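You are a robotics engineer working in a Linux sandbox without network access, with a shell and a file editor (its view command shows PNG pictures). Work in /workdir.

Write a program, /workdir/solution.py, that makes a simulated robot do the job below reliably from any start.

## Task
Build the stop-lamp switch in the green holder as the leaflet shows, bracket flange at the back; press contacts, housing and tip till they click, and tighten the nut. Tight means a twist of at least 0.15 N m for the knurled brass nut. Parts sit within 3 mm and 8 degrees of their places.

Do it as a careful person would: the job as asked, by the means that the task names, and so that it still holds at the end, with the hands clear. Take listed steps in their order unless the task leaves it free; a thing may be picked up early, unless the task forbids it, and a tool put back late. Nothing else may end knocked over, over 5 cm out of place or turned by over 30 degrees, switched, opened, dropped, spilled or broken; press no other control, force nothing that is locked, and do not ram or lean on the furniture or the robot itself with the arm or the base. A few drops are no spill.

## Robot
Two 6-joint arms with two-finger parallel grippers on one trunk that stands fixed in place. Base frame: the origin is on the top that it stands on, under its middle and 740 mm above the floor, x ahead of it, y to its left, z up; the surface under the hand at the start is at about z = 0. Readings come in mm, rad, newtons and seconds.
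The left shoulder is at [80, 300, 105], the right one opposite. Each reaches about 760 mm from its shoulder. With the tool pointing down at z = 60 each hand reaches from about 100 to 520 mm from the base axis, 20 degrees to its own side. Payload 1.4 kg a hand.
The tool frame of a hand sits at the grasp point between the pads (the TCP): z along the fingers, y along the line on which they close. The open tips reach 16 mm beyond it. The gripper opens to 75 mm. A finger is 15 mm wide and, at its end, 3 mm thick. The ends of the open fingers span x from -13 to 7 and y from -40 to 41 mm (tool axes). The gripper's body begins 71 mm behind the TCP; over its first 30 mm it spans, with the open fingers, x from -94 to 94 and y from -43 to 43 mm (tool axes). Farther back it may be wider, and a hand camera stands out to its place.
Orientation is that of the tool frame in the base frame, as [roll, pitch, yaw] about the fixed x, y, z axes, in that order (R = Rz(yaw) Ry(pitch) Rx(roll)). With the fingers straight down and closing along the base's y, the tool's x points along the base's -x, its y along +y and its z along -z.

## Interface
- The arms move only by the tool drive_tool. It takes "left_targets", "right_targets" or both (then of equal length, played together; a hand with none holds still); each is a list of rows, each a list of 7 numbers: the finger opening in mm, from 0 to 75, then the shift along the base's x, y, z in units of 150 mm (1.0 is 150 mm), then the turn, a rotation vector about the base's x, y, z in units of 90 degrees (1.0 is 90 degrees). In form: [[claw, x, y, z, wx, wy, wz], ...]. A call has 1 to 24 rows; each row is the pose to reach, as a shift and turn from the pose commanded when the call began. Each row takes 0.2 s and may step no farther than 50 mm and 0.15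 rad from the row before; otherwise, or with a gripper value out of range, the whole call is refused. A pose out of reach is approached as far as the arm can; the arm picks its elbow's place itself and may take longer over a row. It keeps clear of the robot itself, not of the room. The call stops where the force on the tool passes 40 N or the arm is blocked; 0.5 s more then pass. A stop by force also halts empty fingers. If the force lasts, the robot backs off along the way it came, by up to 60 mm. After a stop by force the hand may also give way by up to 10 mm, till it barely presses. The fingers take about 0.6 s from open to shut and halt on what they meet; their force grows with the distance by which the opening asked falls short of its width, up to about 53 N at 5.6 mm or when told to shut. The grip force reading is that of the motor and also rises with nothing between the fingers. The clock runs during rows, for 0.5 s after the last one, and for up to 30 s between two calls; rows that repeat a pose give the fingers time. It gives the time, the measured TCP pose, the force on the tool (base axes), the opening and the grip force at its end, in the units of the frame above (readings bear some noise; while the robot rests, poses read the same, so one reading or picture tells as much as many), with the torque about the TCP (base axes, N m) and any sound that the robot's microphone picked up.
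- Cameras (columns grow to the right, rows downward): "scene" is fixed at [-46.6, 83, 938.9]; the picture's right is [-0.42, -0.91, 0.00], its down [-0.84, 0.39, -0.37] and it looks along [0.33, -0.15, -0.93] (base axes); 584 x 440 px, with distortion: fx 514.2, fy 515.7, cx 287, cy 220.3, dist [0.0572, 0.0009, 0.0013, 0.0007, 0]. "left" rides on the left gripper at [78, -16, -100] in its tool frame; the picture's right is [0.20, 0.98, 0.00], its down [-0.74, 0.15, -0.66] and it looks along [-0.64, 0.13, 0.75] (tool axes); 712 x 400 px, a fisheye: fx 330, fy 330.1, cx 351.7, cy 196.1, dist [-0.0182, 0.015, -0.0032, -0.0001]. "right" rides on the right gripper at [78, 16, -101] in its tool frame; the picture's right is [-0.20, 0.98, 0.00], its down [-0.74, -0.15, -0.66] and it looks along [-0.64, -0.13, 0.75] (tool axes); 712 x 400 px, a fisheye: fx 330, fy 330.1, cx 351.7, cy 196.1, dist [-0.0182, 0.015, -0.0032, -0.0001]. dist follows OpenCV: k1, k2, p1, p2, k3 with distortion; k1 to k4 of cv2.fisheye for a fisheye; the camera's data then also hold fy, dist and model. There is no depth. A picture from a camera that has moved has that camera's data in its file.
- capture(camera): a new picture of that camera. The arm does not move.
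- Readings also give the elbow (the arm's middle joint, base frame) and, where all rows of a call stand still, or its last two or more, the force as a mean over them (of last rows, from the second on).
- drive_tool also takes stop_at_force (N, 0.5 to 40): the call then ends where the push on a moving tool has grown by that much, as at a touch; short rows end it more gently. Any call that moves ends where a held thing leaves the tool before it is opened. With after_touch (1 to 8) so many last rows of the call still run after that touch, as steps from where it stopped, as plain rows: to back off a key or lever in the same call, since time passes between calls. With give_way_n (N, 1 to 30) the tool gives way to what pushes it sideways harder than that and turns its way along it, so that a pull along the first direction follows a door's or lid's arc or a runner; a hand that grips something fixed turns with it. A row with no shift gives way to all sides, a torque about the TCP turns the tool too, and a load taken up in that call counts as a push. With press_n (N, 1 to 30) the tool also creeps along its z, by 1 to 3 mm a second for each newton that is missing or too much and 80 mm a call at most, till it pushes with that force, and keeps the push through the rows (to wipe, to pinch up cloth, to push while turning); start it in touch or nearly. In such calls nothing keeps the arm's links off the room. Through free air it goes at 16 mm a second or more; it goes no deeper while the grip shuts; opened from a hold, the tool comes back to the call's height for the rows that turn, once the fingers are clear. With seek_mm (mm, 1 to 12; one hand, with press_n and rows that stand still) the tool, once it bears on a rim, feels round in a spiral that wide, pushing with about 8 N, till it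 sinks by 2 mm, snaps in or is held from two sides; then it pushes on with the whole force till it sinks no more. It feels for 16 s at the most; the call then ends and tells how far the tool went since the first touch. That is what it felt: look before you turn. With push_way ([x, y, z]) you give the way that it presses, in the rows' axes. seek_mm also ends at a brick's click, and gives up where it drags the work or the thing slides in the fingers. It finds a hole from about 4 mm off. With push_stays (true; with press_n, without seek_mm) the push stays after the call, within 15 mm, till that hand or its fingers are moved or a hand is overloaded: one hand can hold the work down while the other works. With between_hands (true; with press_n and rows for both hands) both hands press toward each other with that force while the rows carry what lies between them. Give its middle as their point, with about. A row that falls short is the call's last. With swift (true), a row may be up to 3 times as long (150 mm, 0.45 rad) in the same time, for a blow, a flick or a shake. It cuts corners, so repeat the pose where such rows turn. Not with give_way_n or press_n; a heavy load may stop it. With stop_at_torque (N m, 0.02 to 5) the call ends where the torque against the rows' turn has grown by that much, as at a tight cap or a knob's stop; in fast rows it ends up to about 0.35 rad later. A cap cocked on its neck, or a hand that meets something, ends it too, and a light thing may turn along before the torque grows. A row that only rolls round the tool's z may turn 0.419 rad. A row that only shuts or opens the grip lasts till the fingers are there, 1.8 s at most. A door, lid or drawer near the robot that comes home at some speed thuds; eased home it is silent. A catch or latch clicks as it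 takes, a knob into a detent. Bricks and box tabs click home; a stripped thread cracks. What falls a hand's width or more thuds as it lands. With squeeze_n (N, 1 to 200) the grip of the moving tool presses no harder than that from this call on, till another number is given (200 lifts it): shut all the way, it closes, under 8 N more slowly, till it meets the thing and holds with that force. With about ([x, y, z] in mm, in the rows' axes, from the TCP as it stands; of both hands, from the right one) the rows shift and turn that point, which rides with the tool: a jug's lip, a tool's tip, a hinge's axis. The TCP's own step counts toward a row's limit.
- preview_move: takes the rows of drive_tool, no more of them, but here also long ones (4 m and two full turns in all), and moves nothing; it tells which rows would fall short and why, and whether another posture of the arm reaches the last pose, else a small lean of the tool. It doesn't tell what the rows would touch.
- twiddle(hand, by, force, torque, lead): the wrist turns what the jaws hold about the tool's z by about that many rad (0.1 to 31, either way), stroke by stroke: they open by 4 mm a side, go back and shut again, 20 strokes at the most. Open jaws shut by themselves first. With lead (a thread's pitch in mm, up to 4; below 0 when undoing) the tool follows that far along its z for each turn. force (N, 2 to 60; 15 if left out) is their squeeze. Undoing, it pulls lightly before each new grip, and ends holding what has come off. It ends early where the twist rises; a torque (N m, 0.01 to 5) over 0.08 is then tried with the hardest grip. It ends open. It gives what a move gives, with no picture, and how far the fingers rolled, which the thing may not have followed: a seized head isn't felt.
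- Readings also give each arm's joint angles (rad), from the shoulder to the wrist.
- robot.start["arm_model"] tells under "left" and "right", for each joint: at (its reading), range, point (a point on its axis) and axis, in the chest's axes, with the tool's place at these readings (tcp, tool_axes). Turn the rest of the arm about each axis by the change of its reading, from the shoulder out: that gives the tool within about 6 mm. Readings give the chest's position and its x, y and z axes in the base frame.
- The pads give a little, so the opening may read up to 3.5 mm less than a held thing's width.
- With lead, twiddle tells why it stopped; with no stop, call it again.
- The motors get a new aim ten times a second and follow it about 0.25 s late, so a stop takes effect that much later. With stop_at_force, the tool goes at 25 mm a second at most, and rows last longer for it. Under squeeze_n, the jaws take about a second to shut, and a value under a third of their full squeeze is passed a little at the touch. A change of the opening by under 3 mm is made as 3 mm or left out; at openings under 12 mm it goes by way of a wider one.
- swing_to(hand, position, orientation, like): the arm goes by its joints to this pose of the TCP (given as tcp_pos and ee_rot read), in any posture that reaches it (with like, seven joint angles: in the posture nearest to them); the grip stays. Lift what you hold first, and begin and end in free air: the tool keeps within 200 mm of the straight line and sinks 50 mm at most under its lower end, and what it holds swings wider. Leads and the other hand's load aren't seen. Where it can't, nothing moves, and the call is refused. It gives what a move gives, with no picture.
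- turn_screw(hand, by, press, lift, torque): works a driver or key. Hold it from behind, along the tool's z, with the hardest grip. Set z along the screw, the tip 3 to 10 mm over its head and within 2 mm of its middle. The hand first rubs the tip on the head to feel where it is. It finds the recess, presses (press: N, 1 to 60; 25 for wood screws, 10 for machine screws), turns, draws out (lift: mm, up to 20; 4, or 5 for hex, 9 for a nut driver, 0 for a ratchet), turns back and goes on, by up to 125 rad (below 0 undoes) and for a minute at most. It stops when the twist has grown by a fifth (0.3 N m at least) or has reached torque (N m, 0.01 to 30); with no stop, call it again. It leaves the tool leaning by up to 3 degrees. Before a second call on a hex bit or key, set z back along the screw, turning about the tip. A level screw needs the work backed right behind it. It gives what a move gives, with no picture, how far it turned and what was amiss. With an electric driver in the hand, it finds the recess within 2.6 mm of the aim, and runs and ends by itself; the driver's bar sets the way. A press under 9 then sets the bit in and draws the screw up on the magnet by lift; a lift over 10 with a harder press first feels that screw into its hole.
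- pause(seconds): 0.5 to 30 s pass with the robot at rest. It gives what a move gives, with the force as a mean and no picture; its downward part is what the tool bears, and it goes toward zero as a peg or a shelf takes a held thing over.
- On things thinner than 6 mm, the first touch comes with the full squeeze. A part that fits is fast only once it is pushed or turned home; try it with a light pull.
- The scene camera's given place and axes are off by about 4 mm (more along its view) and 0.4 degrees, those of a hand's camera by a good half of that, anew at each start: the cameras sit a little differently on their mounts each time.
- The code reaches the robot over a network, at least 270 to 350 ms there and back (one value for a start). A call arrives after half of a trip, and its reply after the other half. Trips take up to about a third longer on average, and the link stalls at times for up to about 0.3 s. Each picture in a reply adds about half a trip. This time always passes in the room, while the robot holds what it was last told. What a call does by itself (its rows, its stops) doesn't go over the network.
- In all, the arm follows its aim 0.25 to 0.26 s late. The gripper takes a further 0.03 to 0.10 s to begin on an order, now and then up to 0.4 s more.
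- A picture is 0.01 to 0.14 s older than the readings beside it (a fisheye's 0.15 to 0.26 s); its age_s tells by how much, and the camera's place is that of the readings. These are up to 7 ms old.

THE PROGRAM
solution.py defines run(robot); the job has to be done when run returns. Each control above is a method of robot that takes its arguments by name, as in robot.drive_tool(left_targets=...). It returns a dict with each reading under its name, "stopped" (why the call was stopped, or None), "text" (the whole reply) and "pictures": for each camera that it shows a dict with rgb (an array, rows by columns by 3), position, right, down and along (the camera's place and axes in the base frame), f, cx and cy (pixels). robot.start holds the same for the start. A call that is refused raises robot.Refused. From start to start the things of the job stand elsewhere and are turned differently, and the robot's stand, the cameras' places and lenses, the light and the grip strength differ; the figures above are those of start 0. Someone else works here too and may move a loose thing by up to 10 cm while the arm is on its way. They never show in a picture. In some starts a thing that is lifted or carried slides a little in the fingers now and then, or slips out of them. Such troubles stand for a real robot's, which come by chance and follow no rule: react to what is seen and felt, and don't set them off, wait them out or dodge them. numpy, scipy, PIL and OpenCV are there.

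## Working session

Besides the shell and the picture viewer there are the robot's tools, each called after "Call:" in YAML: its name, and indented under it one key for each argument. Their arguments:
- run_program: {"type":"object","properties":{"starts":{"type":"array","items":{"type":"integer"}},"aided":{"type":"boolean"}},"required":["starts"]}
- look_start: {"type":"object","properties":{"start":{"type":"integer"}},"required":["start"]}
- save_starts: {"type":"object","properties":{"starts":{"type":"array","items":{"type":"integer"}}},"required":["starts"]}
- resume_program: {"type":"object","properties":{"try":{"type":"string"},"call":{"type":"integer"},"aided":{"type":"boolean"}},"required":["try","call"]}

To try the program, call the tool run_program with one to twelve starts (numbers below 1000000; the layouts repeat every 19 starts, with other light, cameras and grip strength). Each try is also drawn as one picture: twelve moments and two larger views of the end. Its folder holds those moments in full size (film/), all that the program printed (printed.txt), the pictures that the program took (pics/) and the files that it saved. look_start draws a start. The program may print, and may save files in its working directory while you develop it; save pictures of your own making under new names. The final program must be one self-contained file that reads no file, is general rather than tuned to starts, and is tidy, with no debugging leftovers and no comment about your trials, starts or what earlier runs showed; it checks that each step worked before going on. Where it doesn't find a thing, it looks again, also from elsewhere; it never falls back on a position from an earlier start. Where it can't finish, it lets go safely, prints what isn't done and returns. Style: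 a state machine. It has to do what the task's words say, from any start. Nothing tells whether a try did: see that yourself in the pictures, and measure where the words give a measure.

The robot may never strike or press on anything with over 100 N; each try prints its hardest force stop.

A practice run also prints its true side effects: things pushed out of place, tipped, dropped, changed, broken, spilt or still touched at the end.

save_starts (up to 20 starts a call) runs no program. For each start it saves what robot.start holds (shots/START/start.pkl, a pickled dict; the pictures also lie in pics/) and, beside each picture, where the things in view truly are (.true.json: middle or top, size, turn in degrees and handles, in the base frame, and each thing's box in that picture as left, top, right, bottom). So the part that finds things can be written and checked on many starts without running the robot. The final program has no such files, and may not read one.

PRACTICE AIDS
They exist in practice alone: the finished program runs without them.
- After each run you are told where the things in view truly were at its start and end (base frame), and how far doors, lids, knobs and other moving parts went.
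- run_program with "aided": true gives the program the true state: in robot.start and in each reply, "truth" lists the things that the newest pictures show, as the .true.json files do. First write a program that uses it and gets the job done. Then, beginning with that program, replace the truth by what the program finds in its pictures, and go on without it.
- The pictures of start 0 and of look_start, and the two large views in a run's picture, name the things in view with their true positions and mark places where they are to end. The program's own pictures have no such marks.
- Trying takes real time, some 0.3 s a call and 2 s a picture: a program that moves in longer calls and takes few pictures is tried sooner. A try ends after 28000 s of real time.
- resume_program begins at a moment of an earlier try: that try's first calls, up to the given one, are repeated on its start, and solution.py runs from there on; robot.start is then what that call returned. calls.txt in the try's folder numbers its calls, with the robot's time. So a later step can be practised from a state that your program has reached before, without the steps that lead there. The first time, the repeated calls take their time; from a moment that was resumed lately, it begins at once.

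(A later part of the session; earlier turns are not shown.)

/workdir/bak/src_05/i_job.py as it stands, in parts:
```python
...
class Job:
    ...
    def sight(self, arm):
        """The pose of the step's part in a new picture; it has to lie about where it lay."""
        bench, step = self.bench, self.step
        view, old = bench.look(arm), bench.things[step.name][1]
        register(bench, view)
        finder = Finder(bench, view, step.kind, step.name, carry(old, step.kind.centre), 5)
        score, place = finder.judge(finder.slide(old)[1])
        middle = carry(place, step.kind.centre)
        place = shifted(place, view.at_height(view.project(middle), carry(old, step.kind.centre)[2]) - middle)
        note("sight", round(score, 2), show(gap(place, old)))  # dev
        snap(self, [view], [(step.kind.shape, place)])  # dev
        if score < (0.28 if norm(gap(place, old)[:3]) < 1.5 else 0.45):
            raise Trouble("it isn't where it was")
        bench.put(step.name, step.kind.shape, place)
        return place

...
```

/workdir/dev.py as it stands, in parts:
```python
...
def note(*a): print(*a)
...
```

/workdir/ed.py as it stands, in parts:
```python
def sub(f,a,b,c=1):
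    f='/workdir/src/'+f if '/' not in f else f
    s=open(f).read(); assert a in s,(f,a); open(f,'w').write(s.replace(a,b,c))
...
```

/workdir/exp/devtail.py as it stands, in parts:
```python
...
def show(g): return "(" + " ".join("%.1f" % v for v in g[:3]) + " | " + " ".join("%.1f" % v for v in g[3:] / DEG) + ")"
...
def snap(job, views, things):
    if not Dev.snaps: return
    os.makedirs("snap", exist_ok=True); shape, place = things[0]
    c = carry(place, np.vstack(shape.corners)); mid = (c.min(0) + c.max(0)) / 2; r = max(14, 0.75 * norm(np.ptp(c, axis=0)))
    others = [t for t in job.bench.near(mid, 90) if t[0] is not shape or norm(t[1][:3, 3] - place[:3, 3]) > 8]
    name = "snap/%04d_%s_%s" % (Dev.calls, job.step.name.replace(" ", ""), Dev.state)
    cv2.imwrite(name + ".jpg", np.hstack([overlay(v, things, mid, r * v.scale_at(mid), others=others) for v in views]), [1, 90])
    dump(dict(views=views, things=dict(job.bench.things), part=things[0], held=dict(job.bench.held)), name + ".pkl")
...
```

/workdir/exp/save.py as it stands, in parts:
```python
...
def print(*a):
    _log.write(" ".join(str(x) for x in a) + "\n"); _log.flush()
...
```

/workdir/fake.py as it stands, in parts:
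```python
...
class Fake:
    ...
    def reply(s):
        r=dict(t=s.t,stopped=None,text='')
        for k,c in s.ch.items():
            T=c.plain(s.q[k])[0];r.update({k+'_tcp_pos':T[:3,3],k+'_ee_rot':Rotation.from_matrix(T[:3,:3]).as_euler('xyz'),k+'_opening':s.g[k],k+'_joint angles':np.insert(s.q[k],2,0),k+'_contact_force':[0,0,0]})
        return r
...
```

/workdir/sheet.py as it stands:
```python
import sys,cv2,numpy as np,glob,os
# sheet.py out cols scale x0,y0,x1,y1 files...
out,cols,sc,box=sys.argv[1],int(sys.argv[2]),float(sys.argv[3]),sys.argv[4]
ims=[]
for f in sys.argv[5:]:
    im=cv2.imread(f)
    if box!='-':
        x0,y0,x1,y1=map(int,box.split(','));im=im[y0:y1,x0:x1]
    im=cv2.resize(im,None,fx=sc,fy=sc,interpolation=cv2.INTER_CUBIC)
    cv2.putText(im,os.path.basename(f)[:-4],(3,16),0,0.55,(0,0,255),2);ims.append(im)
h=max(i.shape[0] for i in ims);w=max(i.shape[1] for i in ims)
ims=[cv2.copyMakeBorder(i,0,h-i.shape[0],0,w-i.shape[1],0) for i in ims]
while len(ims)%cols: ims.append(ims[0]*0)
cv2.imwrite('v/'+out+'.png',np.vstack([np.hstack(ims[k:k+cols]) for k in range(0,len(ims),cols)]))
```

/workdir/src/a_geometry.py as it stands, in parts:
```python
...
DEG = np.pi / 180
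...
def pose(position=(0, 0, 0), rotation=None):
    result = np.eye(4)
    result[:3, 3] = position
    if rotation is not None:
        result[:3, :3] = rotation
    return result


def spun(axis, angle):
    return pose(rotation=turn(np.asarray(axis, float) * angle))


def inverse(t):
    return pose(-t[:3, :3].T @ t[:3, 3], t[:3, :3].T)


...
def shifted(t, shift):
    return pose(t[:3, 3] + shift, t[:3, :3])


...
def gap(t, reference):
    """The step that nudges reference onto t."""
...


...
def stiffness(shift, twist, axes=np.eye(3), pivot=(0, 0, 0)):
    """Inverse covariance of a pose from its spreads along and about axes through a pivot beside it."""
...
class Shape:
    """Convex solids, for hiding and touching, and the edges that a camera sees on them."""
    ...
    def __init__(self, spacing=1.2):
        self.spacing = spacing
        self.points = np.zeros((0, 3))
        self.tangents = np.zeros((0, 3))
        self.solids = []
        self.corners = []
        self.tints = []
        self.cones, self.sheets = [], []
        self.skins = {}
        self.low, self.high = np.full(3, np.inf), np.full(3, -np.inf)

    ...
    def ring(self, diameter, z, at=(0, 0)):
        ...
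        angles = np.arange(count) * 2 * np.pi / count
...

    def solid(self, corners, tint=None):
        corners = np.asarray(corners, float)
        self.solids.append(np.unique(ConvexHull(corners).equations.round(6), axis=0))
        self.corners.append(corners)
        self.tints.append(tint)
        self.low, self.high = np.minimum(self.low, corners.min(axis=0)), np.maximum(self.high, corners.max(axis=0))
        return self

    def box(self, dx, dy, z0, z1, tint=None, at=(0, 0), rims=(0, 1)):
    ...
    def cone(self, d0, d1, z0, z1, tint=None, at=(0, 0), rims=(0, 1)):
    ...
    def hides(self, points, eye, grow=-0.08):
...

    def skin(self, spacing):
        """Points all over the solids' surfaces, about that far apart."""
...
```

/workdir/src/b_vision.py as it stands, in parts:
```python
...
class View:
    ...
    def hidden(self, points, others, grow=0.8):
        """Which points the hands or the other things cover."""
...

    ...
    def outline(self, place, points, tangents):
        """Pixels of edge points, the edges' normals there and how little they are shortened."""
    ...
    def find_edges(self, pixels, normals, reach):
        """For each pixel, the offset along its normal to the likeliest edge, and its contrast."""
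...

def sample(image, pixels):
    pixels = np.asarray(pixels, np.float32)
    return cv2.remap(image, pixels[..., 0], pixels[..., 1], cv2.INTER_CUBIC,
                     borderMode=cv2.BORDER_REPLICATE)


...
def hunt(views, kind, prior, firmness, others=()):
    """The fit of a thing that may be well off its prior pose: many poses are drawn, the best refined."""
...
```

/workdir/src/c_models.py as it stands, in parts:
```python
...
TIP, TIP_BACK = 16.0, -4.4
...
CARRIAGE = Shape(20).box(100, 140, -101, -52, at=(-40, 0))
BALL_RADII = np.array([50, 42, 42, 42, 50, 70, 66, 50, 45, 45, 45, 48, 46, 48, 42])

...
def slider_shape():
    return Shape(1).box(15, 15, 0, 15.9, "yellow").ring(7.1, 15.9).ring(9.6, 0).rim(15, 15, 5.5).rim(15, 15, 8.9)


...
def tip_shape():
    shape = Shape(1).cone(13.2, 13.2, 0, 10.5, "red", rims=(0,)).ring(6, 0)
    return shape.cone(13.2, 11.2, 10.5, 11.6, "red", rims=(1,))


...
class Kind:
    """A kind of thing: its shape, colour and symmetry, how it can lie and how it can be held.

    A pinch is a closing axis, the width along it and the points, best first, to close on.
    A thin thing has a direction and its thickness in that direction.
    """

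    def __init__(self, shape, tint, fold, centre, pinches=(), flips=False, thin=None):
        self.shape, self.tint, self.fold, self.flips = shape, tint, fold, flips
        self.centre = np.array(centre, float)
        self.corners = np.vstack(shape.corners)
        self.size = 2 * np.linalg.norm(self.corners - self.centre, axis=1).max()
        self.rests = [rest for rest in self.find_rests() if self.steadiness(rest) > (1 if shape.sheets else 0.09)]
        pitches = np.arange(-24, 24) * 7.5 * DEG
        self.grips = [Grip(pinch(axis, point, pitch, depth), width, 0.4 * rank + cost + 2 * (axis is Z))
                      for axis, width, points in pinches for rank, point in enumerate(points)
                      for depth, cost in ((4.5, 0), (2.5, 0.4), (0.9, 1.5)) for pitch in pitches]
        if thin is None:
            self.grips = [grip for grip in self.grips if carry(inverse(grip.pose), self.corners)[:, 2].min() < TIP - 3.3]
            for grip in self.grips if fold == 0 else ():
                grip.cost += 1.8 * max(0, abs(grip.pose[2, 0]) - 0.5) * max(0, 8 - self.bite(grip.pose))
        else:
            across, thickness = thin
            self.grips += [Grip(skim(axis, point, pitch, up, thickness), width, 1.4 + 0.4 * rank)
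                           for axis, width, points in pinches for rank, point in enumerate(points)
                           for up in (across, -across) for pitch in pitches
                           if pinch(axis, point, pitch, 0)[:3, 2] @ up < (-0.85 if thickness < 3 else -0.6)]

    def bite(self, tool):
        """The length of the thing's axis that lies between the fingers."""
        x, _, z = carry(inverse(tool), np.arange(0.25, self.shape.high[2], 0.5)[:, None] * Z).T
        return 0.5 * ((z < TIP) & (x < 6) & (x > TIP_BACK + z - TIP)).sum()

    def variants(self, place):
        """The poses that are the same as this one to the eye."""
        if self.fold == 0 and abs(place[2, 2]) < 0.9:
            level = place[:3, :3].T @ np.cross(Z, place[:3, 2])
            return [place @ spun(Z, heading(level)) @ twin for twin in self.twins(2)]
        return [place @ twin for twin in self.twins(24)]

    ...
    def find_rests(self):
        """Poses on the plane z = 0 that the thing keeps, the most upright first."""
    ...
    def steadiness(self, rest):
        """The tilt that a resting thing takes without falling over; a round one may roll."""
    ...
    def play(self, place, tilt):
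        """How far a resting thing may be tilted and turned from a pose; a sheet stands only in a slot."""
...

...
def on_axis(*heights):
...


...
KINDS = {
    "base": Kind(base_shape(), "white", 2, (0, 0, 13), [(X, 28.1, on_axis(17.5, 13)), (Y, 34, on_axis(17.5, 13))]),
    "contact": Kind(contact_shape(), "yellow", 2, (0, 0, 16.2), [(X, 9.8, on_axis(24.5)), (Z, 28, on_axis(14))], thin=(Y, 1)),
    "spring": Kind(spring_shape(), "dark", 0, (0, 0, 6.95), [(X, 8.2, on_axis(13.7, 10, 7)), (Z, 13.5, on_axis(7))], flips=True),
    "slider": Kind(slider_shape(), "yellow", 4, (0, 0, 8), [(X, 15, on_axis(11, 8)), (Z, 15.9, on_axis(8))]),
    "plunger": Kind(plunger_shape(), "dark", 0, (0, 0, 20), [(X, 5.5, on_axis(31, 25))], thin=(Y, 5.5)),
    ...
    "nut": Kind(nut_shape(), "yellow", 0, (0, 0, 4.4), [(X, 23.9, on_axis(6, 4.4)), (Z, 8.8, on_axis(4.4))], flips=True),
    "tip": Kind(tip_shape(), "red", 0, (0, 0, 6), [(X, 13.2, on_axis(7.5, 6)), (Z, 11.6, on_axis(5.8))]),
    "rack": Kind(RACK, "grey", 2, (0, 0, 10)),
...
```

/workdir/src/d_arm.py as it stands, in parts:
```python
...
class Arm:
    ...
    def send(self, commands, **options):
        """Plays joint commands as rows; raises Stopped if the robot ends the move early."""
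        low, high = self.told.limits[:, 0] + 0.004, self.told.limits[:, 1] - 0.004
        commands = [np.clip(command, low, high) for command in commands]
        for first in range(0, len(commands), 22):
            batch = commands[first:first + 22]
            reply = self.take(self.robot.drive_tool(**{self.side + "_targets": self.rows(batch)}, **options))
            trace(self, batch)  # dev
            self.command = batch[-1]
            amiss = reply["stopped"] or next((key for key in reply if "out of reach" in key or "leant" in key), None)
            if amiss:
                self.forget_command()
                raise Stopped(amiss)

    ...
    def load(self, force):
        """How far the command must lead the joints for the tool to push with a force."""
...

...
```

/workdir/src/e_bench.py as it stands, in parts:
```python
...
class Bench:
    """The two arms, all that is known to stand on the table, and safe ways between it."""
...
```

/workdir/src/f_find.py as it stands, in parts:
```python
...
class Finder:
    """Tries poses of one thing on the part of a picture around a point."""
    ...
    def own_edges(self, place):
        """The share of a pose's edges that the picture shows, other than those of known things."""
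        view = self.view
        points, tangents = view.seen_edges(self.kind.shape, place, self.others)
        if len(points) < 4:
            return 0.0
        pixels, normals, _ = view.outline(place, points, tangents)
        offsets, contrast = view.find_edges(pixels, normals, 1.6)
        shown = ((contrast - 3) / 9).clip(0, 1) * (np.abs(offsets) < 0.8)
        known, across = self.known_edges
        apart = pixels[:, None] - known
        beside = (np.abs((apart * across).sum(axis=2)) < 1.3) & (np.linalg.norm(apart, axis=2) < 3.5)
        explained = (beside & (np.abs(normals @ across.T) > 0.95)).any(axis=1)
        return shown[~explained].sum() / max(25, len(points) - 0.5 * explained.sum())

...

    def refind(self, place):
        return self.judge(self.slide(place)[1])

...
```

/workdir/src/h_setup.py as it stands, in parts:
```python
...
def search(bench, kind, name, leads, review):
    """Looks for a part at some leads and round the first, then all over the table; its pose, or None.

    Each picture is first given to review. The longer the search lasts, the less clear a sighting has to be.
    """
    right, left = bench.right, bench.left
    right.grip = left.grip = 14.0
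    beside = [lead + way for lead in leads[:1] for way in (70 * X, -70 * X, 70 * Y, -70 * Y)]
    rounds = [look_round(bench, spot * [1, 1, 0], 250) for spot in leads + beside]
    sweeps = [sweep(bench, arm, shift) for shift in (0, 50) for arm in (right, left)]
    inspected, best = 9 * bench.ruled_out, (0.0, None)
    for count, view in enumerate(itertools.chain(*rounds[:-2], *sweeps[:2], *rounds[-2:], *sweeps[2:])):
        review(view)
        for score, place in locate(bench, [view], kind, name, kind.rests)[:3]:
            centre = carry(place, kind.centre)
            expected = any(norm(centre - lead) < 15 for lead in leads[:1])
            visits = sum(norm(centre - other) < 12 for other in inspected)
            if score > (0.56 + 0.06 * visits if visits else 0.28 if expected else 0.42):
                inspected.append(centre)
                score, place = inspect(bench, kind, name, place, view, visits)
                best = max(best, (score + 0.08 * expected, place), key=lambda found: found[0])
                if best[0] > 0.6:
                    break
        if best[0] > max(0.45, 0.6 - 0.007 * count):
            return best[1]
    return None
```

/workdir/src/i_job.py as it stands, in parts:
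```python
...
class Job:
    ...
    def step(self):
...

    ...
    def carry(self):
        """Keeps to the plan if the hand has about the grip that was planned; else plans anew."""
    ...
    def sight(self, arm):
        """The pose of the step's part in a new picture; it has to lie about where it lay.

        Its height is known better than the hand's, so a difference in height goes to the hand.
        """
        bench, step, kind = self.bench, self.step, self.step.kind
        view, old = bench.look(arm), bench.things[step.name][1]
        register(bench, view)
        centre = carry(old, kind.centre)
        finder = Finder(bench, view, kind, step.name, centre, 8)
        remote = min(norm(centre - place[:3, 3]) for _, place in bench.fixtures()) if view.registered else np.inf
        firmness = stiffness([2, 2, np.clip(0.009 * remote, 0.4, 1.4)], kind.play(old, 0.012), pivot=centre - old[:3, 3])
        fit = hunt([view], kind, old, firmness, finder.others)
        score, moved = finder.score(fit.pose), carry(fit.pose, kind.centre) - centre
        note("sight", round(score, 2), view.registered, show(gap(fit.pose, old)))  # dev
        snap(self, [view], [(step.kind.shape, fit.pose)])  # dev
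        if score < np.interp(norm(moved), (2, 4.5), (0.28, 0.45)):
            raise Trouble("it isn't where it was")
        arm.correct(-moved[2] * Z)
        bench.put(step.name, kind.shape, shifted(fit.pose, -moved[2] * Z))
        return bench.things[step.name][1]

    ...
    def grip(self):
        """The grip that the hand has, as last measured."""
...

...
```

View /workdir/v/a.png

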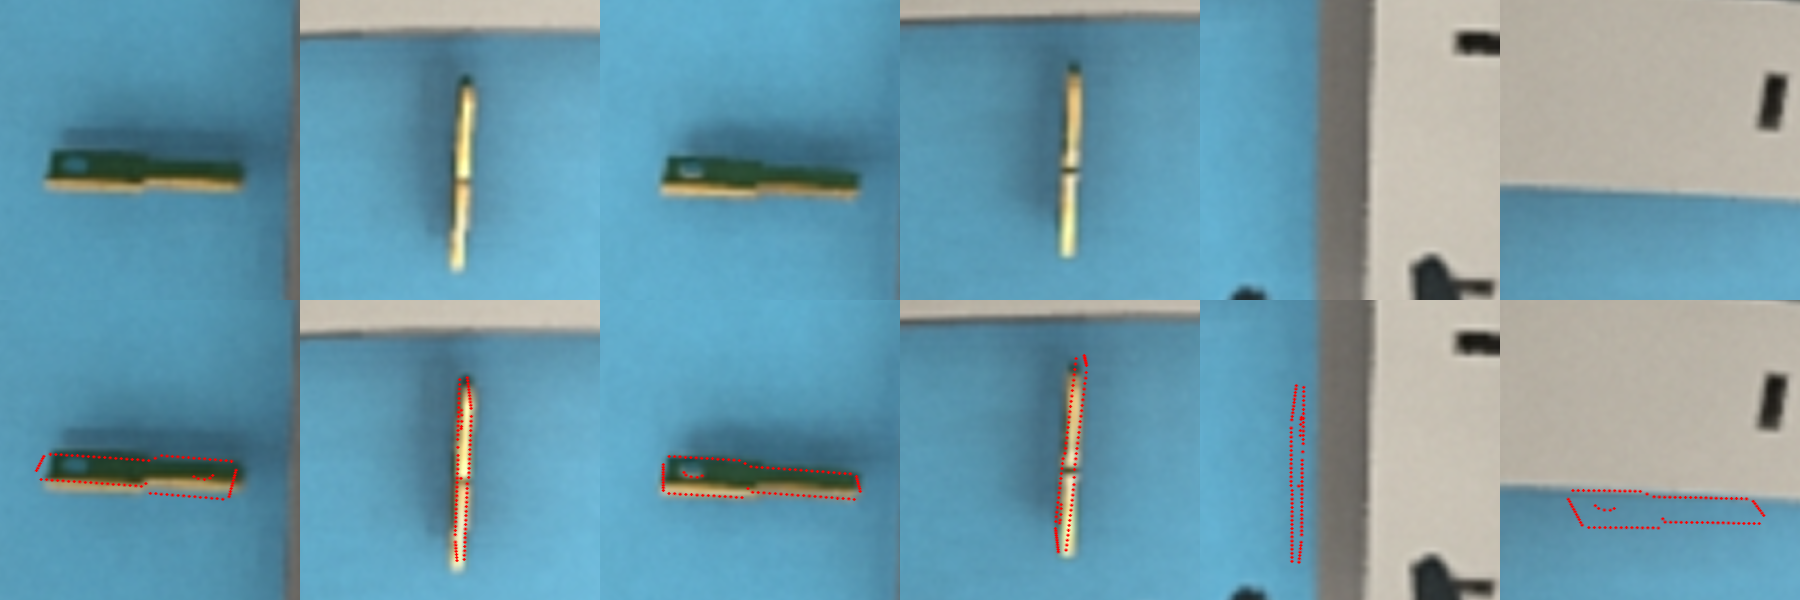

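```bash
cd /workdir
cat > p.py <<'E'
from ed import *
C,G,J,H,E,D=['src/%s.py'%n for n in ('c_models','g_plan','i_job','h_setup','e_bench','d_arm')]
sub(C,'.ring(9.6, 0)','.ring(10.7, 0)')
sub(C,'50, 70, 66, 50','50, 78, 66, 50')
sub(C,'''        self.rests = [rest for rest in self.find_rests() if self.steadiness(rest) > (1 if shape.sheets else 0.09)]
''','''        self.rests = sorted((rest for rest in self.find_rests() if self.steadiness(rest) > 0.09),
                            key=lambda rest: self.steadiness(rest) < 0.12)
        self.doubles = [pose(self.centre) @ spun(axis, angle * DEG) @ pose(-self.centre) for axis, angle in doubles]
''')
sub(C,'''    A thin thing has a direction and its thickness in that direction.
''','''    A thin thing has a direction and its thickness in that direction.
    Doubles are the turns that only small marks on the thing give away.
''')
sub(C,'flips=False, thin=None):','flips=False, thin=None, doubles=()):')
sub(C,'''[grip for grip in self.grips if carry(inverse(grip.pose), self.corners)[:, 2].min() < TIP - 3.3]''','''[grip for grip in self.grips if self.between(grip.pose, shape.skin(1.5)).max(initial=0) > 3.3]''')
sub(C,'''                grip.cost += 1.8 * max(0, abs(grip.pose[2, 0]) - 0.5) * max(0, 8 - self.bite(grip.pose))''',
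'''                bite = 0.5 * len(self.between(grip.pose, np.arange(0.25, shape.high[2], 0.5)[:, None] * Z))
                grip.cost += 1.8 * max(0, abs(grip.pose[2, 0]) - 0.5) * max(0, 8 - bite)''')
between(C,'    def bite(self, tool):','    def variants(','''    @staticmethod
    def between(tool, points):
        """For those of some points that lie between the fingers, how far they are from the tips."""
        x, _, z = carry(inverse(tool), points).T
        return TIP - z[(z < TIP) & (x < 6) & (x > TIP_BACK + z - TIP)]

''')
sub(C,'''[(X, 15, on_axis(11, 8)), (Z, 15.9, on_axis(8))]),''','''[(X, 15, on_axis(11, 8)), (Z, 15.9, on_axis(8))],
                   doubles=[(X, 180), (X, 90), (X, -90), (Y, 90), (Y, -90)]),''')
sub(C,'''[(X, 13.2, on_axis(7.5, 6)), (Z, 11.6, on_axis(5.8))]),''','''[(X, 13.2, on_axis(7.5, 6)), (Z, 11.6, on_axis(5.8))],
                doubles=[(X, 180)]),''')
# sight
between(J,'        firmness = stiffness([2, 2, np.clip(0.009 * remote','        snap(self, [view], [(step.kind.shape, fit.pose)])','''        slack, found = [2, 2, np.clip(0.009 * remote, 0.4, 1.4)], []
        for start in [old] + [old @ double for double in kind.doubles]:
            firmness = stiffness(slack, kind.play(start, 0.012), pivot=centre - start[:3, 3])
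            place = hunt([view], kind, start, firmness, finder.others).pose
            found.append((finder.score(place) - 0.04 * bool(found), place))
        score, place = max(found, key=lambda f: f[0])
        moved = carry(place, kind.centre) - centre
        note("sight", [round(f[0], 2) for f in found], view.registered, show(gap(place, old)))  # dev
''')
sub(J,'snap(self, [view], [(step.kind.shape, fit.pose)])  # dev\n        if score <','snap(self, [view], [(step.kind.shape, place)])  # dev\n        if score <')
sub(J,'shifted(fit.pose, -moved[2] * Z))','shifted(place, -moved[2] * Z))')
sub(H,'9 * bench.ruled_out','3 * bench.ruled_out')
sub(D,'''            self.command = batch[-1]
            amiss = reply["stopped"] or next((key for key in reply if "out of reach" in key or "leant" in key), None)
''','''            moves, self.command = np.abs(batch[-1] - self.command).max() > 0.01, batch[-1]
            amiss = reply["stopped"] or next((key for key in reply if "out of reach" in key or ("leant" in key and moves)), None)
''')
E
python3 p.py; cat ed.py; cat > t4.py <<'E'
from dev import *
for k,K in KINDS.items(): print(k,len(K.grips),[(r[2,:3].round(2).tolist(),round(float(K.steadiness(r)),2)) for r in K.rests])
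import glob
res=[]
for f in sorted(glob.glob('runs/02[578]_start*/snap/*_slider_take.pkl')+glob.glob('runs/02[578]_start*/snap/*_tip_take.pkl')):
    d=load(f);v=d['views'][0];name=f.split('_')[-2];K=KINDS[name];old=d['part'][1]
    b=Bench.__new__(Bench);b.things=d['things'];b.held={}
    centre=carry(old,K.centre);fi=Finder(b,v,K,name,centre,8);sc=[]
    for start in [old]+[old@x for x in K.doubles]:
        pl=hunt([v],K,start,stiffness([2,2,.8],K.play(start,0.012),pivot=centre-start[:3,3]),fi.others).pose
        sc.append(fi.score(pl))
    res.append((name,sc[0]-max(sc[1:]),f[5:],np.round(sc,2),round(old[2,2],1)))
for name in('slider','tip'):
    R=sorted([r for r in res if r[0]==name],key=lambda r:r[1]);print(name,len(R),np.round([r[1] for r in R],2))
    for r in R[:(22 if name=='slider' else 8)]: print(r[2:])
E
time python3 t4.py
```

```text
def sub(f,a,b,c=1):
    f='/workdir/src/'+f if '/' not in f else f
    s=open(f).read(); assert a in s,(f,a); open(f,'w').write(s.replace(a,b,c))
def between(f,a,b,new):
    f='/workdir/src/'+f if '/' not in f else f
    s=open(f).read(); i=s.index(a); j=s.index(b,i+1) if b else len(s); open(f,'w').write(s[:i]+new+s[j:])
base 576 [([0.0, 0.0, 1.0], 0.54), ([0.86, 0.0, 0.51], 0.5), ([0.0, 0.95, 0.32], 0.27), ([-0.68, 0.0, -0.73], 0.45), ([-0.0, 0.59, -0.81], 0.37), ([0.0, 0.0, -1.0], 0.1)]
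contact 324 [([0.0, 1.0, 0.0], 9.74), ([0.99, 0.0, 0.11], 0.1)]
spring 564 [([0.0, 0.0, 1.0], 0.6), ([-0.98, 0.2, 0.0], 0.86)]
slider 432 [([0.0, 0.0, 1.0], 0.94), ([0.0, 1.0, 0.0], 1.0), ([0.0, 0.0, -1.0], 0.95)]
plunger 348 [([-0.55, 0.83, -0.08], 0.67), ([0.0, 0.0, 1.0], 0.11)]
housing 444 [([0.0, 0.0, 1.0], 0.64), ([0.0, 1.0, 0.0], 0.76), ([-1.0, 0.0, 0.0], 0.91), ([0.0, 0.0, -1.0], 0.16)]
bracket 1856 [([0.56, 0.0, 0.83], 1.36), ([0.0, 1.0, 0.0], 0.42), ([-1.0, 0.0, 0.0], 0.56), ([0.0, -1.0, 0.0], 0.42), ([0.0, 0.0, -1.0], 1.8)]
washer 162 [([0.0, 0.0, 1.0], 11.67), ([-0.98, 0.2, 0.0], 0.21)]
nut 432 [([0.0, 0.0, 1.0], 2.66), ([-0.56, 0.83, 0.0], 0.39)]
tip 432 [([0.0, 0.0, 1.0], 1.08), ([-0.98, 0.2, 0.0], 0.61), ([0.0, 0.0, -1.0], 0.98)]
rack 0 [([0.0, 0.0, 1.0], 2.25), ([0.9, 0.0, -0.43], 0.24), ([0.0, 0.0, -1.0], 1.23)]
stand 0 [([0.0, 0.0, 1.0], 4.67), ([-0.92, 0.0, -0.39], 0.43), ([0.89, 0.0, -0.46], 0.43), ([-0.55, 0.16, -0.82], 0.18)]
slider 94 [-0.11 -0.08 -0.07 -0.07 -0.06 -0.06 -0.06 -0.05 -0.05 -0.05 -0.04 -0.03 -0.02 -0.   -0.    0.    0.02  0.03  0.03  0.04  0.05  0.06  0.07  0.07  0.07  0.07  0.08  0.08  0.08  0.08  0.08  0.08  0.08
  0.08  0.09  0.09  0.09  0.09  0.09  0.1   0.1   0.1   0.1   0.1   0.1   0.1   0.1   0.1   0.1   0.1   0.1   0.11  0.11  0.11  0.11  0.11  0.11  0.11  0.11  0.11  0.11  0.11  0.11  0.11  0.11  0.11
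  0.11  0.11  0.11  0.11  0.11  0.11  0.12  0.12  0.12  0.12  0.12  0.12  0.12  0.12  0.12  0.13  0.13  0.13  0.13  0.13  0.13  0.13  0.14  0.14  0.14  0.14  0.15  0.15]
('028_start49/snap/0744_slider_take.pkl', array([0.82, 0.93, 0.8 , 0.85, 0.68, 0.69]), np.float64(1.0))
('028_start49/snap/0749_slider_take.pkl', array([0.69, 0.77, 0.64, 0.66, 0.61, 0.62]), np.float64(1.0))
('028_start49/snap/1043_slider_take.pkl', array([0.74, 0.81, 0.74, 0.78, 0.59, 0.61]), np.float64(1.0))
('028_start49/snap/0532_slider_take.pkl', array([0.85, 0.92, 0.6 , 0.64, 0.79, 0.79]), np.float64(1.0))
('028_start49/snap/0536_slider_take.pkl', array([0.78, 0.84, 0.64, 0.63, 0.74, 0.75]), np.float64(1.0))
('028_start49/snap/0746_slider_take.pkl', array([0.74, 0.8 , 0.68, 0.7 , 0.62, 0.62]), np.float64(1.0))
('028_start49/snap/0534_slider_take.pkl', array([0.76, 0.82, 0.66, 0.65, 0.71, 0.74]), np.float64(1.0))
('028_start49/snap/0915_slider_take.pkl', array([0.86, 0.91, 0.82, 0.81, 0.8 , 0.78]), np.float64(1.0))
('028_start49/snap/0658_slider_take.pkl', array([0.88, 0.93, 0.76, 0.84, 0.7 , 0.68]), np.float64(1.0))
('028_start49/snap/1045_slider_take.pkl', array([0.72, 0.77, 0.68, 0.7 , 0.57, 0.59]), np.float64(1.0))
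('028_start49/snap/1047_slider_take.pkl', array([0.66, 0.7 , 0.63, 0.64, 0.65, 0.63]), np.float64(1.0))
('028_start49/snap/0663_slider_take.pkl', array([0.79, 0.82, 0.72, 0.72, 0.62, 0.65]), np.float64(1.0))
('028_start49/snap/0919_slider_take.pkl', array([0.83, 0.85, 0.74, 0.75, 0.71, 0.72]), np.float64(1.0))
('028_start49/snap/0921_slider_take.pkl', array([0.84, 0.85, 0.73, 0.73, 0.76, 0.73]), np.float64(1.0))
('028_start50/snap/0342_slider_take.pkl', array([0.01, 0.01, 0.01, 0.01, 0.01, 0.01]), np.float64(1.0))
('028_start49/snap/0661_slider_take.pkl', array([0.84, 0.84, 0.72, 0.76, 0.67, 0.7 ]), np.float64(1.0))
('027_start61/snap/0264_slider_take.pkl', array([0.72, 0.7 , 0.63, 0.62, 0.66, 0.67]), np.float64(1.0))
('028_start44/snap/0495_slider_take.pkl', array([0.63, 0.58, 0.6 , 0.57, 0.5 , 0.5 ]), np.float64(1.0))
('028_start44/snap/0459_slider_take.pkl', array([0.81, 0.78, 0.69, 0.74, 0.67, 0.71]), np.float64(1.0))
('027_start61/snap/0266_slider_take.pkl', array([0.79, 0.75, 0.68, 0.64, 0.64, 0.69]), np.float64(1.0))
('027_start61/snap/0271_slider_take.pkl', array([0.8 , 0.71, 0.75, 0.72, 0.67, 0.66]), np.float64(1.0))
('028_start48/snap/0353_slider_take.pkl', array([0.74, 0.69, 0.65, 0.66, 0.64, 0.67]), np.float64(-0.0))
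tip 49 [-0.07 -0.06 -0.    0.03  0.06  0.06  0.07  0.07  0.07  0.08  0.09  0.09  0.09  0.1   0.1   0.1   0.1   0.11  0.11  0.11  0.11  0.11  0.12  0.12  0.12  0.13  0.13  0.13  0.13  0.13  0.14  0.14  0.14
  0.14  0.14  0.14  0.14  0.15  0.15  0.15  0.16  0.16  0.16  0.17  0.17  0.17  0.17  0.18  0.21]
('025_start32/snap/0853_tip_take.pkl', array([0.66, 0.72]), np.float64(1.0))
('025_start32/snap/0859_tip_take.pkl', array([0.61, 0.67]), np.float64(1.0))
('025_start37/snap/1260_tip_take.pkl', array([0., 0.]), np.float64(1.0))
('028_start51/snap/1071_tip_take.pkl', array([0.72, 0.7 ]), np.float64(1.0))
('025_start32/snap/0878_tip_take.pkl', array([0.8 , 0.74]), np.float64(1.0))
('027_start39/snap/0729_tip_take.pkl', array([0.78, 0.72]), np.float64(1.0))
('025_start37/snap/1277_tip_take.pkl', array([0.78, 0.71]), np.float64(1.0))
('025_start32/snap/0875_tip_take.pkl', array([0.83, 0.76]), np.float64(1.0))
real	1m7.690s
user	1m4.896s
sys	0m3.797s
```

```bash
cd /workdir; python3 sheet.py a 6 1 - runs/025_start32/snap/0853_tip_take.jpg runs/025_start32/snap/0859_tip_take.jpg runs/025_start32/snap/0875_tip_take.jpg runs/028_start51/snap/1071_tip_take.jpg runs/028_start48/snap/0353_slider_take.jpg runs/027_start61/snap/0264_slider_take.jpg; W=200 ./lg 025 32 | grep -v EXTRA | sed -n '/find tip/,$p' | head -24
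```

```text
[848] == find tip t=1503 cpu=84 mem=283
[848] way 0.0 3037 2 {right <-123.5 128.4 -0.0 t0 y45> c0.0 lean0 cl45 w13 o22 d0.0 tip[ 0.  -0.8  3. ]} {right <1.0 0.5 79.7 t0 y15> c0.0 lean0 cl15 w13 o18 d0.0 tip[ 0.  -0.8  3. ]}
[850] sight 0.82 True (-0.6 -2.7 0.1 | -0.1 0.0 -0.0)
[852] take 13.6 (-0.8 -0.6 -0.3 | -0.1 0.2 0.1)
[853] sight 0.65 True (-1.0 -1.0 0.1 | 0.1 -0.0 0.0)
[858] take 1.0 (0.7 1.0 -0.9 | 0.3 -0.3 -0.2)
[859] register right 4 0.7 241 (0.2 -0.5 2.2 | -0.0 0.3 -0.2)
[859] sight 0.63 True (-0.6 -0.5 0.0 | 0.0 -0.0 0.0)
[861] take 0.0 (1.3 1.7 -3.1 | -0.0 -0.4 -0.0)
[861] TROUBLE take the fingers can't get down beside it
[861] == recover tip t=1526 cpu=86 mem=283
[863] == audit tip t=1532 cpu=86 mem=283
[867] register right 1 0.88 1052 (-1.0 2.0 -0.7 | -0.3 -0.2 -0.1)
[867] == find tip t=1542 cpu=86 mem=283
[869] register right 1 0.86 449 (-0.9 1.7 -1.5 | -0.5 -0.1 0.2)
[869] locate tip 1 [(0.82, '<-124.1 128.2 -0.0 t0 y-0>')]
[873] inspect tip 0.83 <-123.6 128.1 -0.0 t0 y-0>
[873] way 0.0 3037 3 {right <-123.6 128.1 -0.0 t0 y-105> c0.0 lean0 cl-105 w13 o22 d0.0 tip[ 0.  -0.8  3. ]} {right <1.0 0.5 79.7 t0 y15> c0.0 lean0 cl15 w13 o18 d0.0 tip[ 0.  -0.8  3. ]}
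[875] register right 1 1.0 143 (-0.8 -0.6 -2.2 | -0.4 -0.5 0.0)
[875] sight 0.84 True (-0.6 -1.0 0.0 | 0.1 -0.0 0.0)
[877] take 13.6 (-0.3 -1.0 -1.0 | -0.0 0.2 -0.2)
[878] sight 0.8 True (-0.0 -0.0 0.0 | 0.0 -0.0 -0.0)
[879] take 1.0 (0.1 0.5 -0.8 | 0.1 0.4 -0.1)
[880] sight 0.84 True (-0.1 -0.0 0.0 | 0.1 -0.0 -0.0)
```

View /workdir/v/a.png

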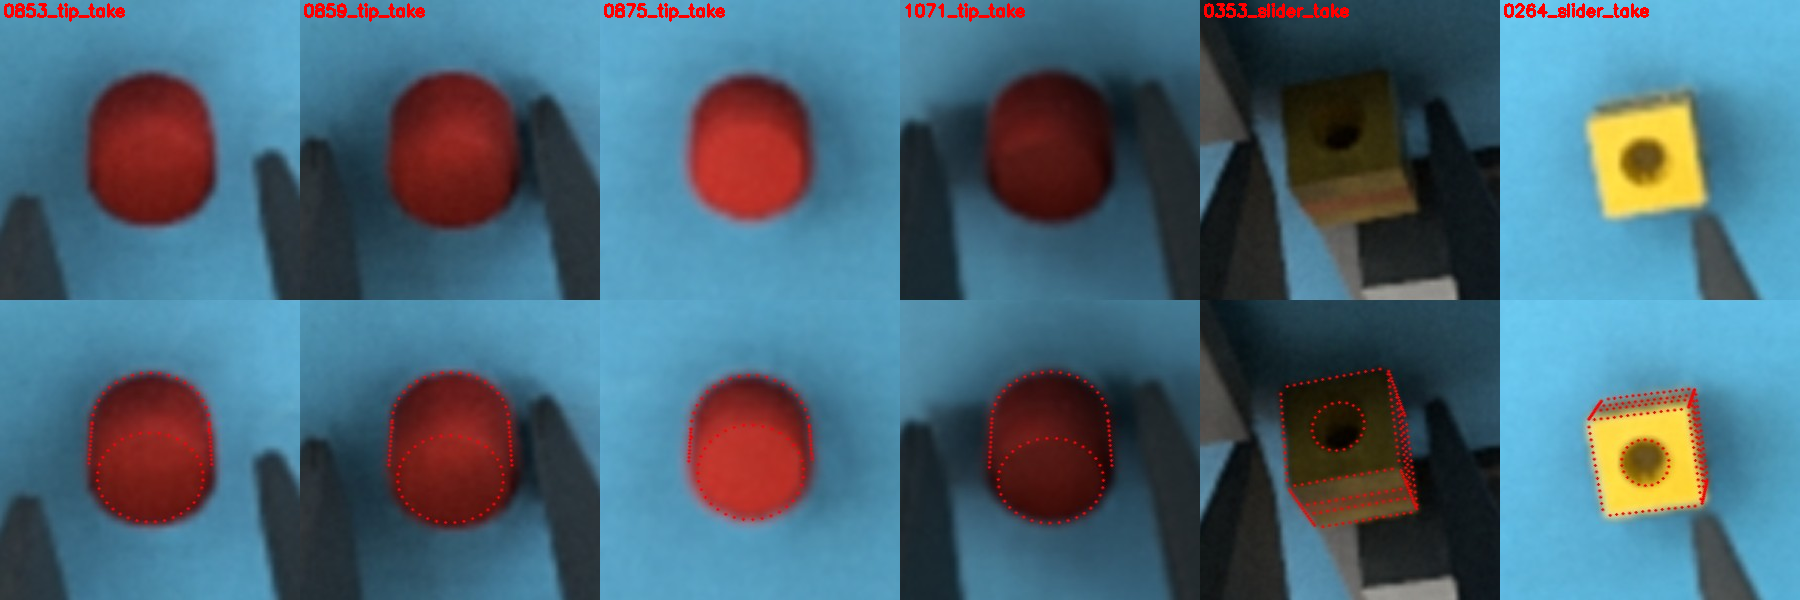

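```bash
cd /workdir; cat > p.py <<'E'
from ed import *
A,C,G,J,H,E,D,F=['src/%s.py'%n for n in ('a_geometry','c_models','g_plan','i_job','h_setup','e_bench','d_arm','f_find')]
sub(A,'''        self.skins = {}
''','''        self.skins, self.first_mark = {}, 0
''')
sub(A,'''    def solid(self, corners, tint=None):''','''    def marks(self):
        """The edges that follow are the marks that tell the thing's ends apart."""
        self.first_mark = len(self.points)
        return self

    def solid(self, corners, tint=None):''')
sub(C,'''    return Shape(1).box(15, 15, 0, 15.9, "yellow").ring(7.1, 15.9)''','''    shape = Shape(1).box(15, 15, 0, 15.9, "yellow")
    return shape.marks().ring(7.1, 15.9)''')
sub(C,'''"red", rims=(0,)).ring(6, 0)
    return shape.cone(13.2, 11.2, 10.5, 11.6, "red", rims=(1,))''','''"red", rims=(0,))
    return shape.cone(13.2, 11.2, 10.5, 11.6, "red", rims=(1,)).marks().ring(6, 0)''')
sub(F,'''        pixels, normals, _ = view.outline(place, points, tangents)
        offsets, contrast = view.find_edges(pixels, normals, 1.6)
        shown = ((contrast - 3) / 9).clip(0, 1) * (np.abs(offsets) < 0.8)
        known''','''        pixels, normals, _ = view.outline(place, points, tangents)
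        shown = view.edges_shown(pixels, normals)
        known''')
sub('src/b_vision.py','''

def sample(image''','''
    def edges_shown(self, pixels, normals):
        """For each pixel, how clearly an edge runs through it."""
        offsets, contrast = self.find_edges(pixels, normals, 1.6)
        return ((contrast - 3) / 9).clip(0, 1) * (np.abs(offsets) < 0.8)


def sample(image''')
sub(F,'''    def refind(self, place):''','''    def marked(self, place):
        """By how many points the marks that a pose promises are shown rather than missing."""
        view, shape = self.view, self.kind.shape
        points, tangents = shape.points[shape.first_mark:], shape.tangents[shape.first_mark:]
        keep = ~shape.hides(points, carry(inverse(place), view.eye)) & ~view.hidden(carry(place, points), self.others)
        return (view.edges_shown(*view.outline(place, points[keep], tangents[keep])[:2]) - 0.4).sum() if keep.any() else 0

    def refind(self, place):''')
between(J,'        slack, found = [2, 2','        snap(self, [view], [(step.kind.shape, place)])','''        slack, found = [2, 2, np.clip(0.009 * remote, 0.4, 1.4)], []
        for start in [old] + [old @ double for double in kind.doubles]:
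            firmness = stiffness(slack, kind.play(start, 0.012), pivot=centre - start[:3, 3])
            place = hunt([view], kind, start, firmness, finder.others).pose
            found.append((finder.marked(place) - 4 * bool(found), place))
        place = max(found, key=lambda f: f[0])[1]
        score, moved = finder.score(place), carry(place, kind.centre) - centre
        note("sight", round(score, 2), [round(f[0]) for f in found] * bool(kind.doubles), view.registered, show(gap(place, old)))  # dev
''')
E
python3 p.py; sed -i 's/sc.append(fi.score(pl))/sc.append(fi.marked(pl))/; s/^for k,K in.*//' t4.py; time python3 t4.py
```

```text
slider 94 [-47.62 -33.16 -31.01 -29.29 -29.15 -28.84 -26.02 -23.67 -23.59 -18.69 -15.62 -10.95 -10.08  -4.8   -2.22   0.81   3.3    5.44  10.42  10.88  11.08  15.61  15.81  15.9   17.44  18.42  18.51  21.6
  24.1   24.56  24.63  25.04  25.07  25.37  25.68  26.39  27.07  27.15  27.44  28.25  28.65  29.25  29.25  29.33  29.33  29.71  30.06  30.1   30.32  30.42  30.99  31.55  31.66  31.82  32.    32.03
  32.14  32.17  32.2   32.32  33.07  33.46  33.52  33.62  33.66  33.67  33.81  33.87  33.99  34.08  34.4   34.49  34.51  34.8   34.87  35.02  35.22  35.72  36.03  36.1   36.12  36.16  36.51  36.82
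  36.92  37.18  37.31  38.38  38.42  39.84  41.15  41.92  42.34  45.43]
('028_start49/snap/0744_slider_take.pkl', array([-1.22, 46.4 , -5.63, 10.56, -5.05, -2.04], dtype=float32), np.float64(1.0))
('028_start49/snap/0749_slider_take.pkl', array([-11.76,  21.4 , -21.62, -17.53,  -8.23,  -8.68], dtype=float32), np.float64(1.0))
('028_start49/snap/1043_slider_take.pkl', array([-10.11,  20.9 , -12.4 ,   0.64, -26.3 , -14.73], dtype=float32), np.float64(1.0))
('028_start49/snap/0532_slider_take.pkl', array([ 21.09,  50.38, -26.56, -20.03,   3.37,   3.05], dtype=float32), np.float64(1.0))
('028_start49/snap/0534_slider_take.pkl', array([ -7.75,  21.4 , -11.46, -15.97, -10.57,  -4.41], dtype=float32), np.float64(1.0))
('028_start49/snap/0746_slider_take.pkl', array([ -6.44,  22.4 , -17.41,  -8.6 , -16.35, -14.04], dtype=float32), np.float64(1.0))
('028_start49/snap/1045_slider_take.pkl', array([-10.96,  15.06, -14.74, -11.36, -19.66, -11.56], dtype=float32), np.float64(1.0))
('028_start49/snap/0915_slider_take.pkl', array([26.73, 50.4 , 16.79,  8.97, 22.  ,  8.41], dtype=float32), np.float64(1.0))
('028_start49/snap/0658_slider_take.pkl', array([23.53, 47.12, -0.16, 14.73, -4.59, -6.28], dtype=float32), np.float64(1.0))
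('028_start49/snap/1047_slider_take.pkl', array([-11.15,   7.54, -18.61, -12.17, -10.97, -13.44], dtype=float32), np.float64(1.0))
('028_start49/snap/0663_slider_take.pkl', array([  9.12,  24.74,  -9.64,  -9.18, -17.4 , -11.55], dtype=float32), np.float64(1.0))
('028_start49/snap/0919_slider_take.pkl', array([19.45, 30.4 , 14.92, 12.34,  6.51,  6.9 ], dtype=float32), np.float64(1.0))
('028_start49/snap/0536_slider_take.pkl', array([ 16.59,  26.67, -14.64, -20.97,  -4.27,  -4.76], dtype=float32), np.float64(1.0))
('028_start49/snap/0921_slider_take.pkl', array([22.47, 27.27,  9.57, 11.07, 18.64,  1.24], dtype=float32), np.float64(1.0))
('028_start49/snap/0661_slider_take.pkl', array([ 14.2 ,  16.42, -13.18,  -1.33, -19.86,  -4.93], dtype=float32), np.float64(1.0))
('028_start50/snap/0342_slider_take.pkl', array([-29.44, -35.23, -35.3 , -30.25, -30.55, -35.41], dtype=float32), np.float64(1.0))
('027_start61/snap/0264_slider_take.pkl', array([ 5.8 ,  2.5 , -4.31,  1.42, -7.94, -7.26], dtype=float32), np.float64(1.0))
('028_start48/snap/0353_slider_take.pkl', array([ -3.76, -24.75, -19.06, -11.6 , -16.48,  -9.21], dtype=float32), np.float64(-0.0))
('028_start44/snap/0457_slider_take.pkl', array([26.8 ,  3.73,  3.47, 16.38,  6.58, 11.1 ], dtype=float32), np.float64(1.0))
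('028_start44/snap/0459_slider_take.pkl', array([28.8 , 16.08,  6.61, 17.92, -2.67, 10.19], dtype=float32), np.float64(1.0))
('028_start51/snap/0414_slider_take.pkl', array([  6.95, -26.47,  -5.19,  -4.13, -19.39, -12.3 ], dtype=float32), np.float64(1.0))
('027_start39/snap/0249_slider_take.pkl', array([ 15.89, -19.3 ,   0.29,  -0.76, -14.65, -10.04], dtype=float32), np.float64(1.0))
tip 49 [5.89 6.45 6.68 7.06 7.09 7.12 7.17 7.19 7.22 7.23 7.28 7.28 7.37 7.38 7.41 7.43 7.46 7.48 7.5  7.51 7.51 7.52 7.54 7.56 7.57 7.57 7.57 7.58 7.6  7.6  7.6  7.6  7.6  7.6  7.6  7.6  7.6  7.6  7.6
 7.6  7.6  7.6  7.6  7.6  7.6  7.6  7.6  7.6  7.6 ]
('027_start41/snap/0726_tip_take.pkl', array([ 0.  , -5.89]), np.float64(1.0))
('027_start41/snap/0731_tip_take.pkl', array([ 0.  , -6.45]), np.float64(1.0))
('025_start32/snap/0880_tip_take.pkl', array([ 0.  , -6.68]), np.float64(1.0))
('025_start32/snap/0859_tip_take.pkl', array([ 0.  , -7.06]), np.float64(1.0))
('028_start50/snap/1032_tip_take.pkl', array([ 0.  , -7.09]), np.float64(1.0))
('027_start66/snap/0771_tip_take.pkl', array([ 0.  , -7.12]), np.float64(1.0))
('028_start54/snap/1109_tip_take.pkl', array([ 0.  , -7.17]), np.float64(1.0))
('025_start37/snap/1277_tip_take.pkl', array([ 0.  , -7.19]), np.float64(1.0))
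real	1m9.184s
user	1m1.753s
sys	0m6.419s
```

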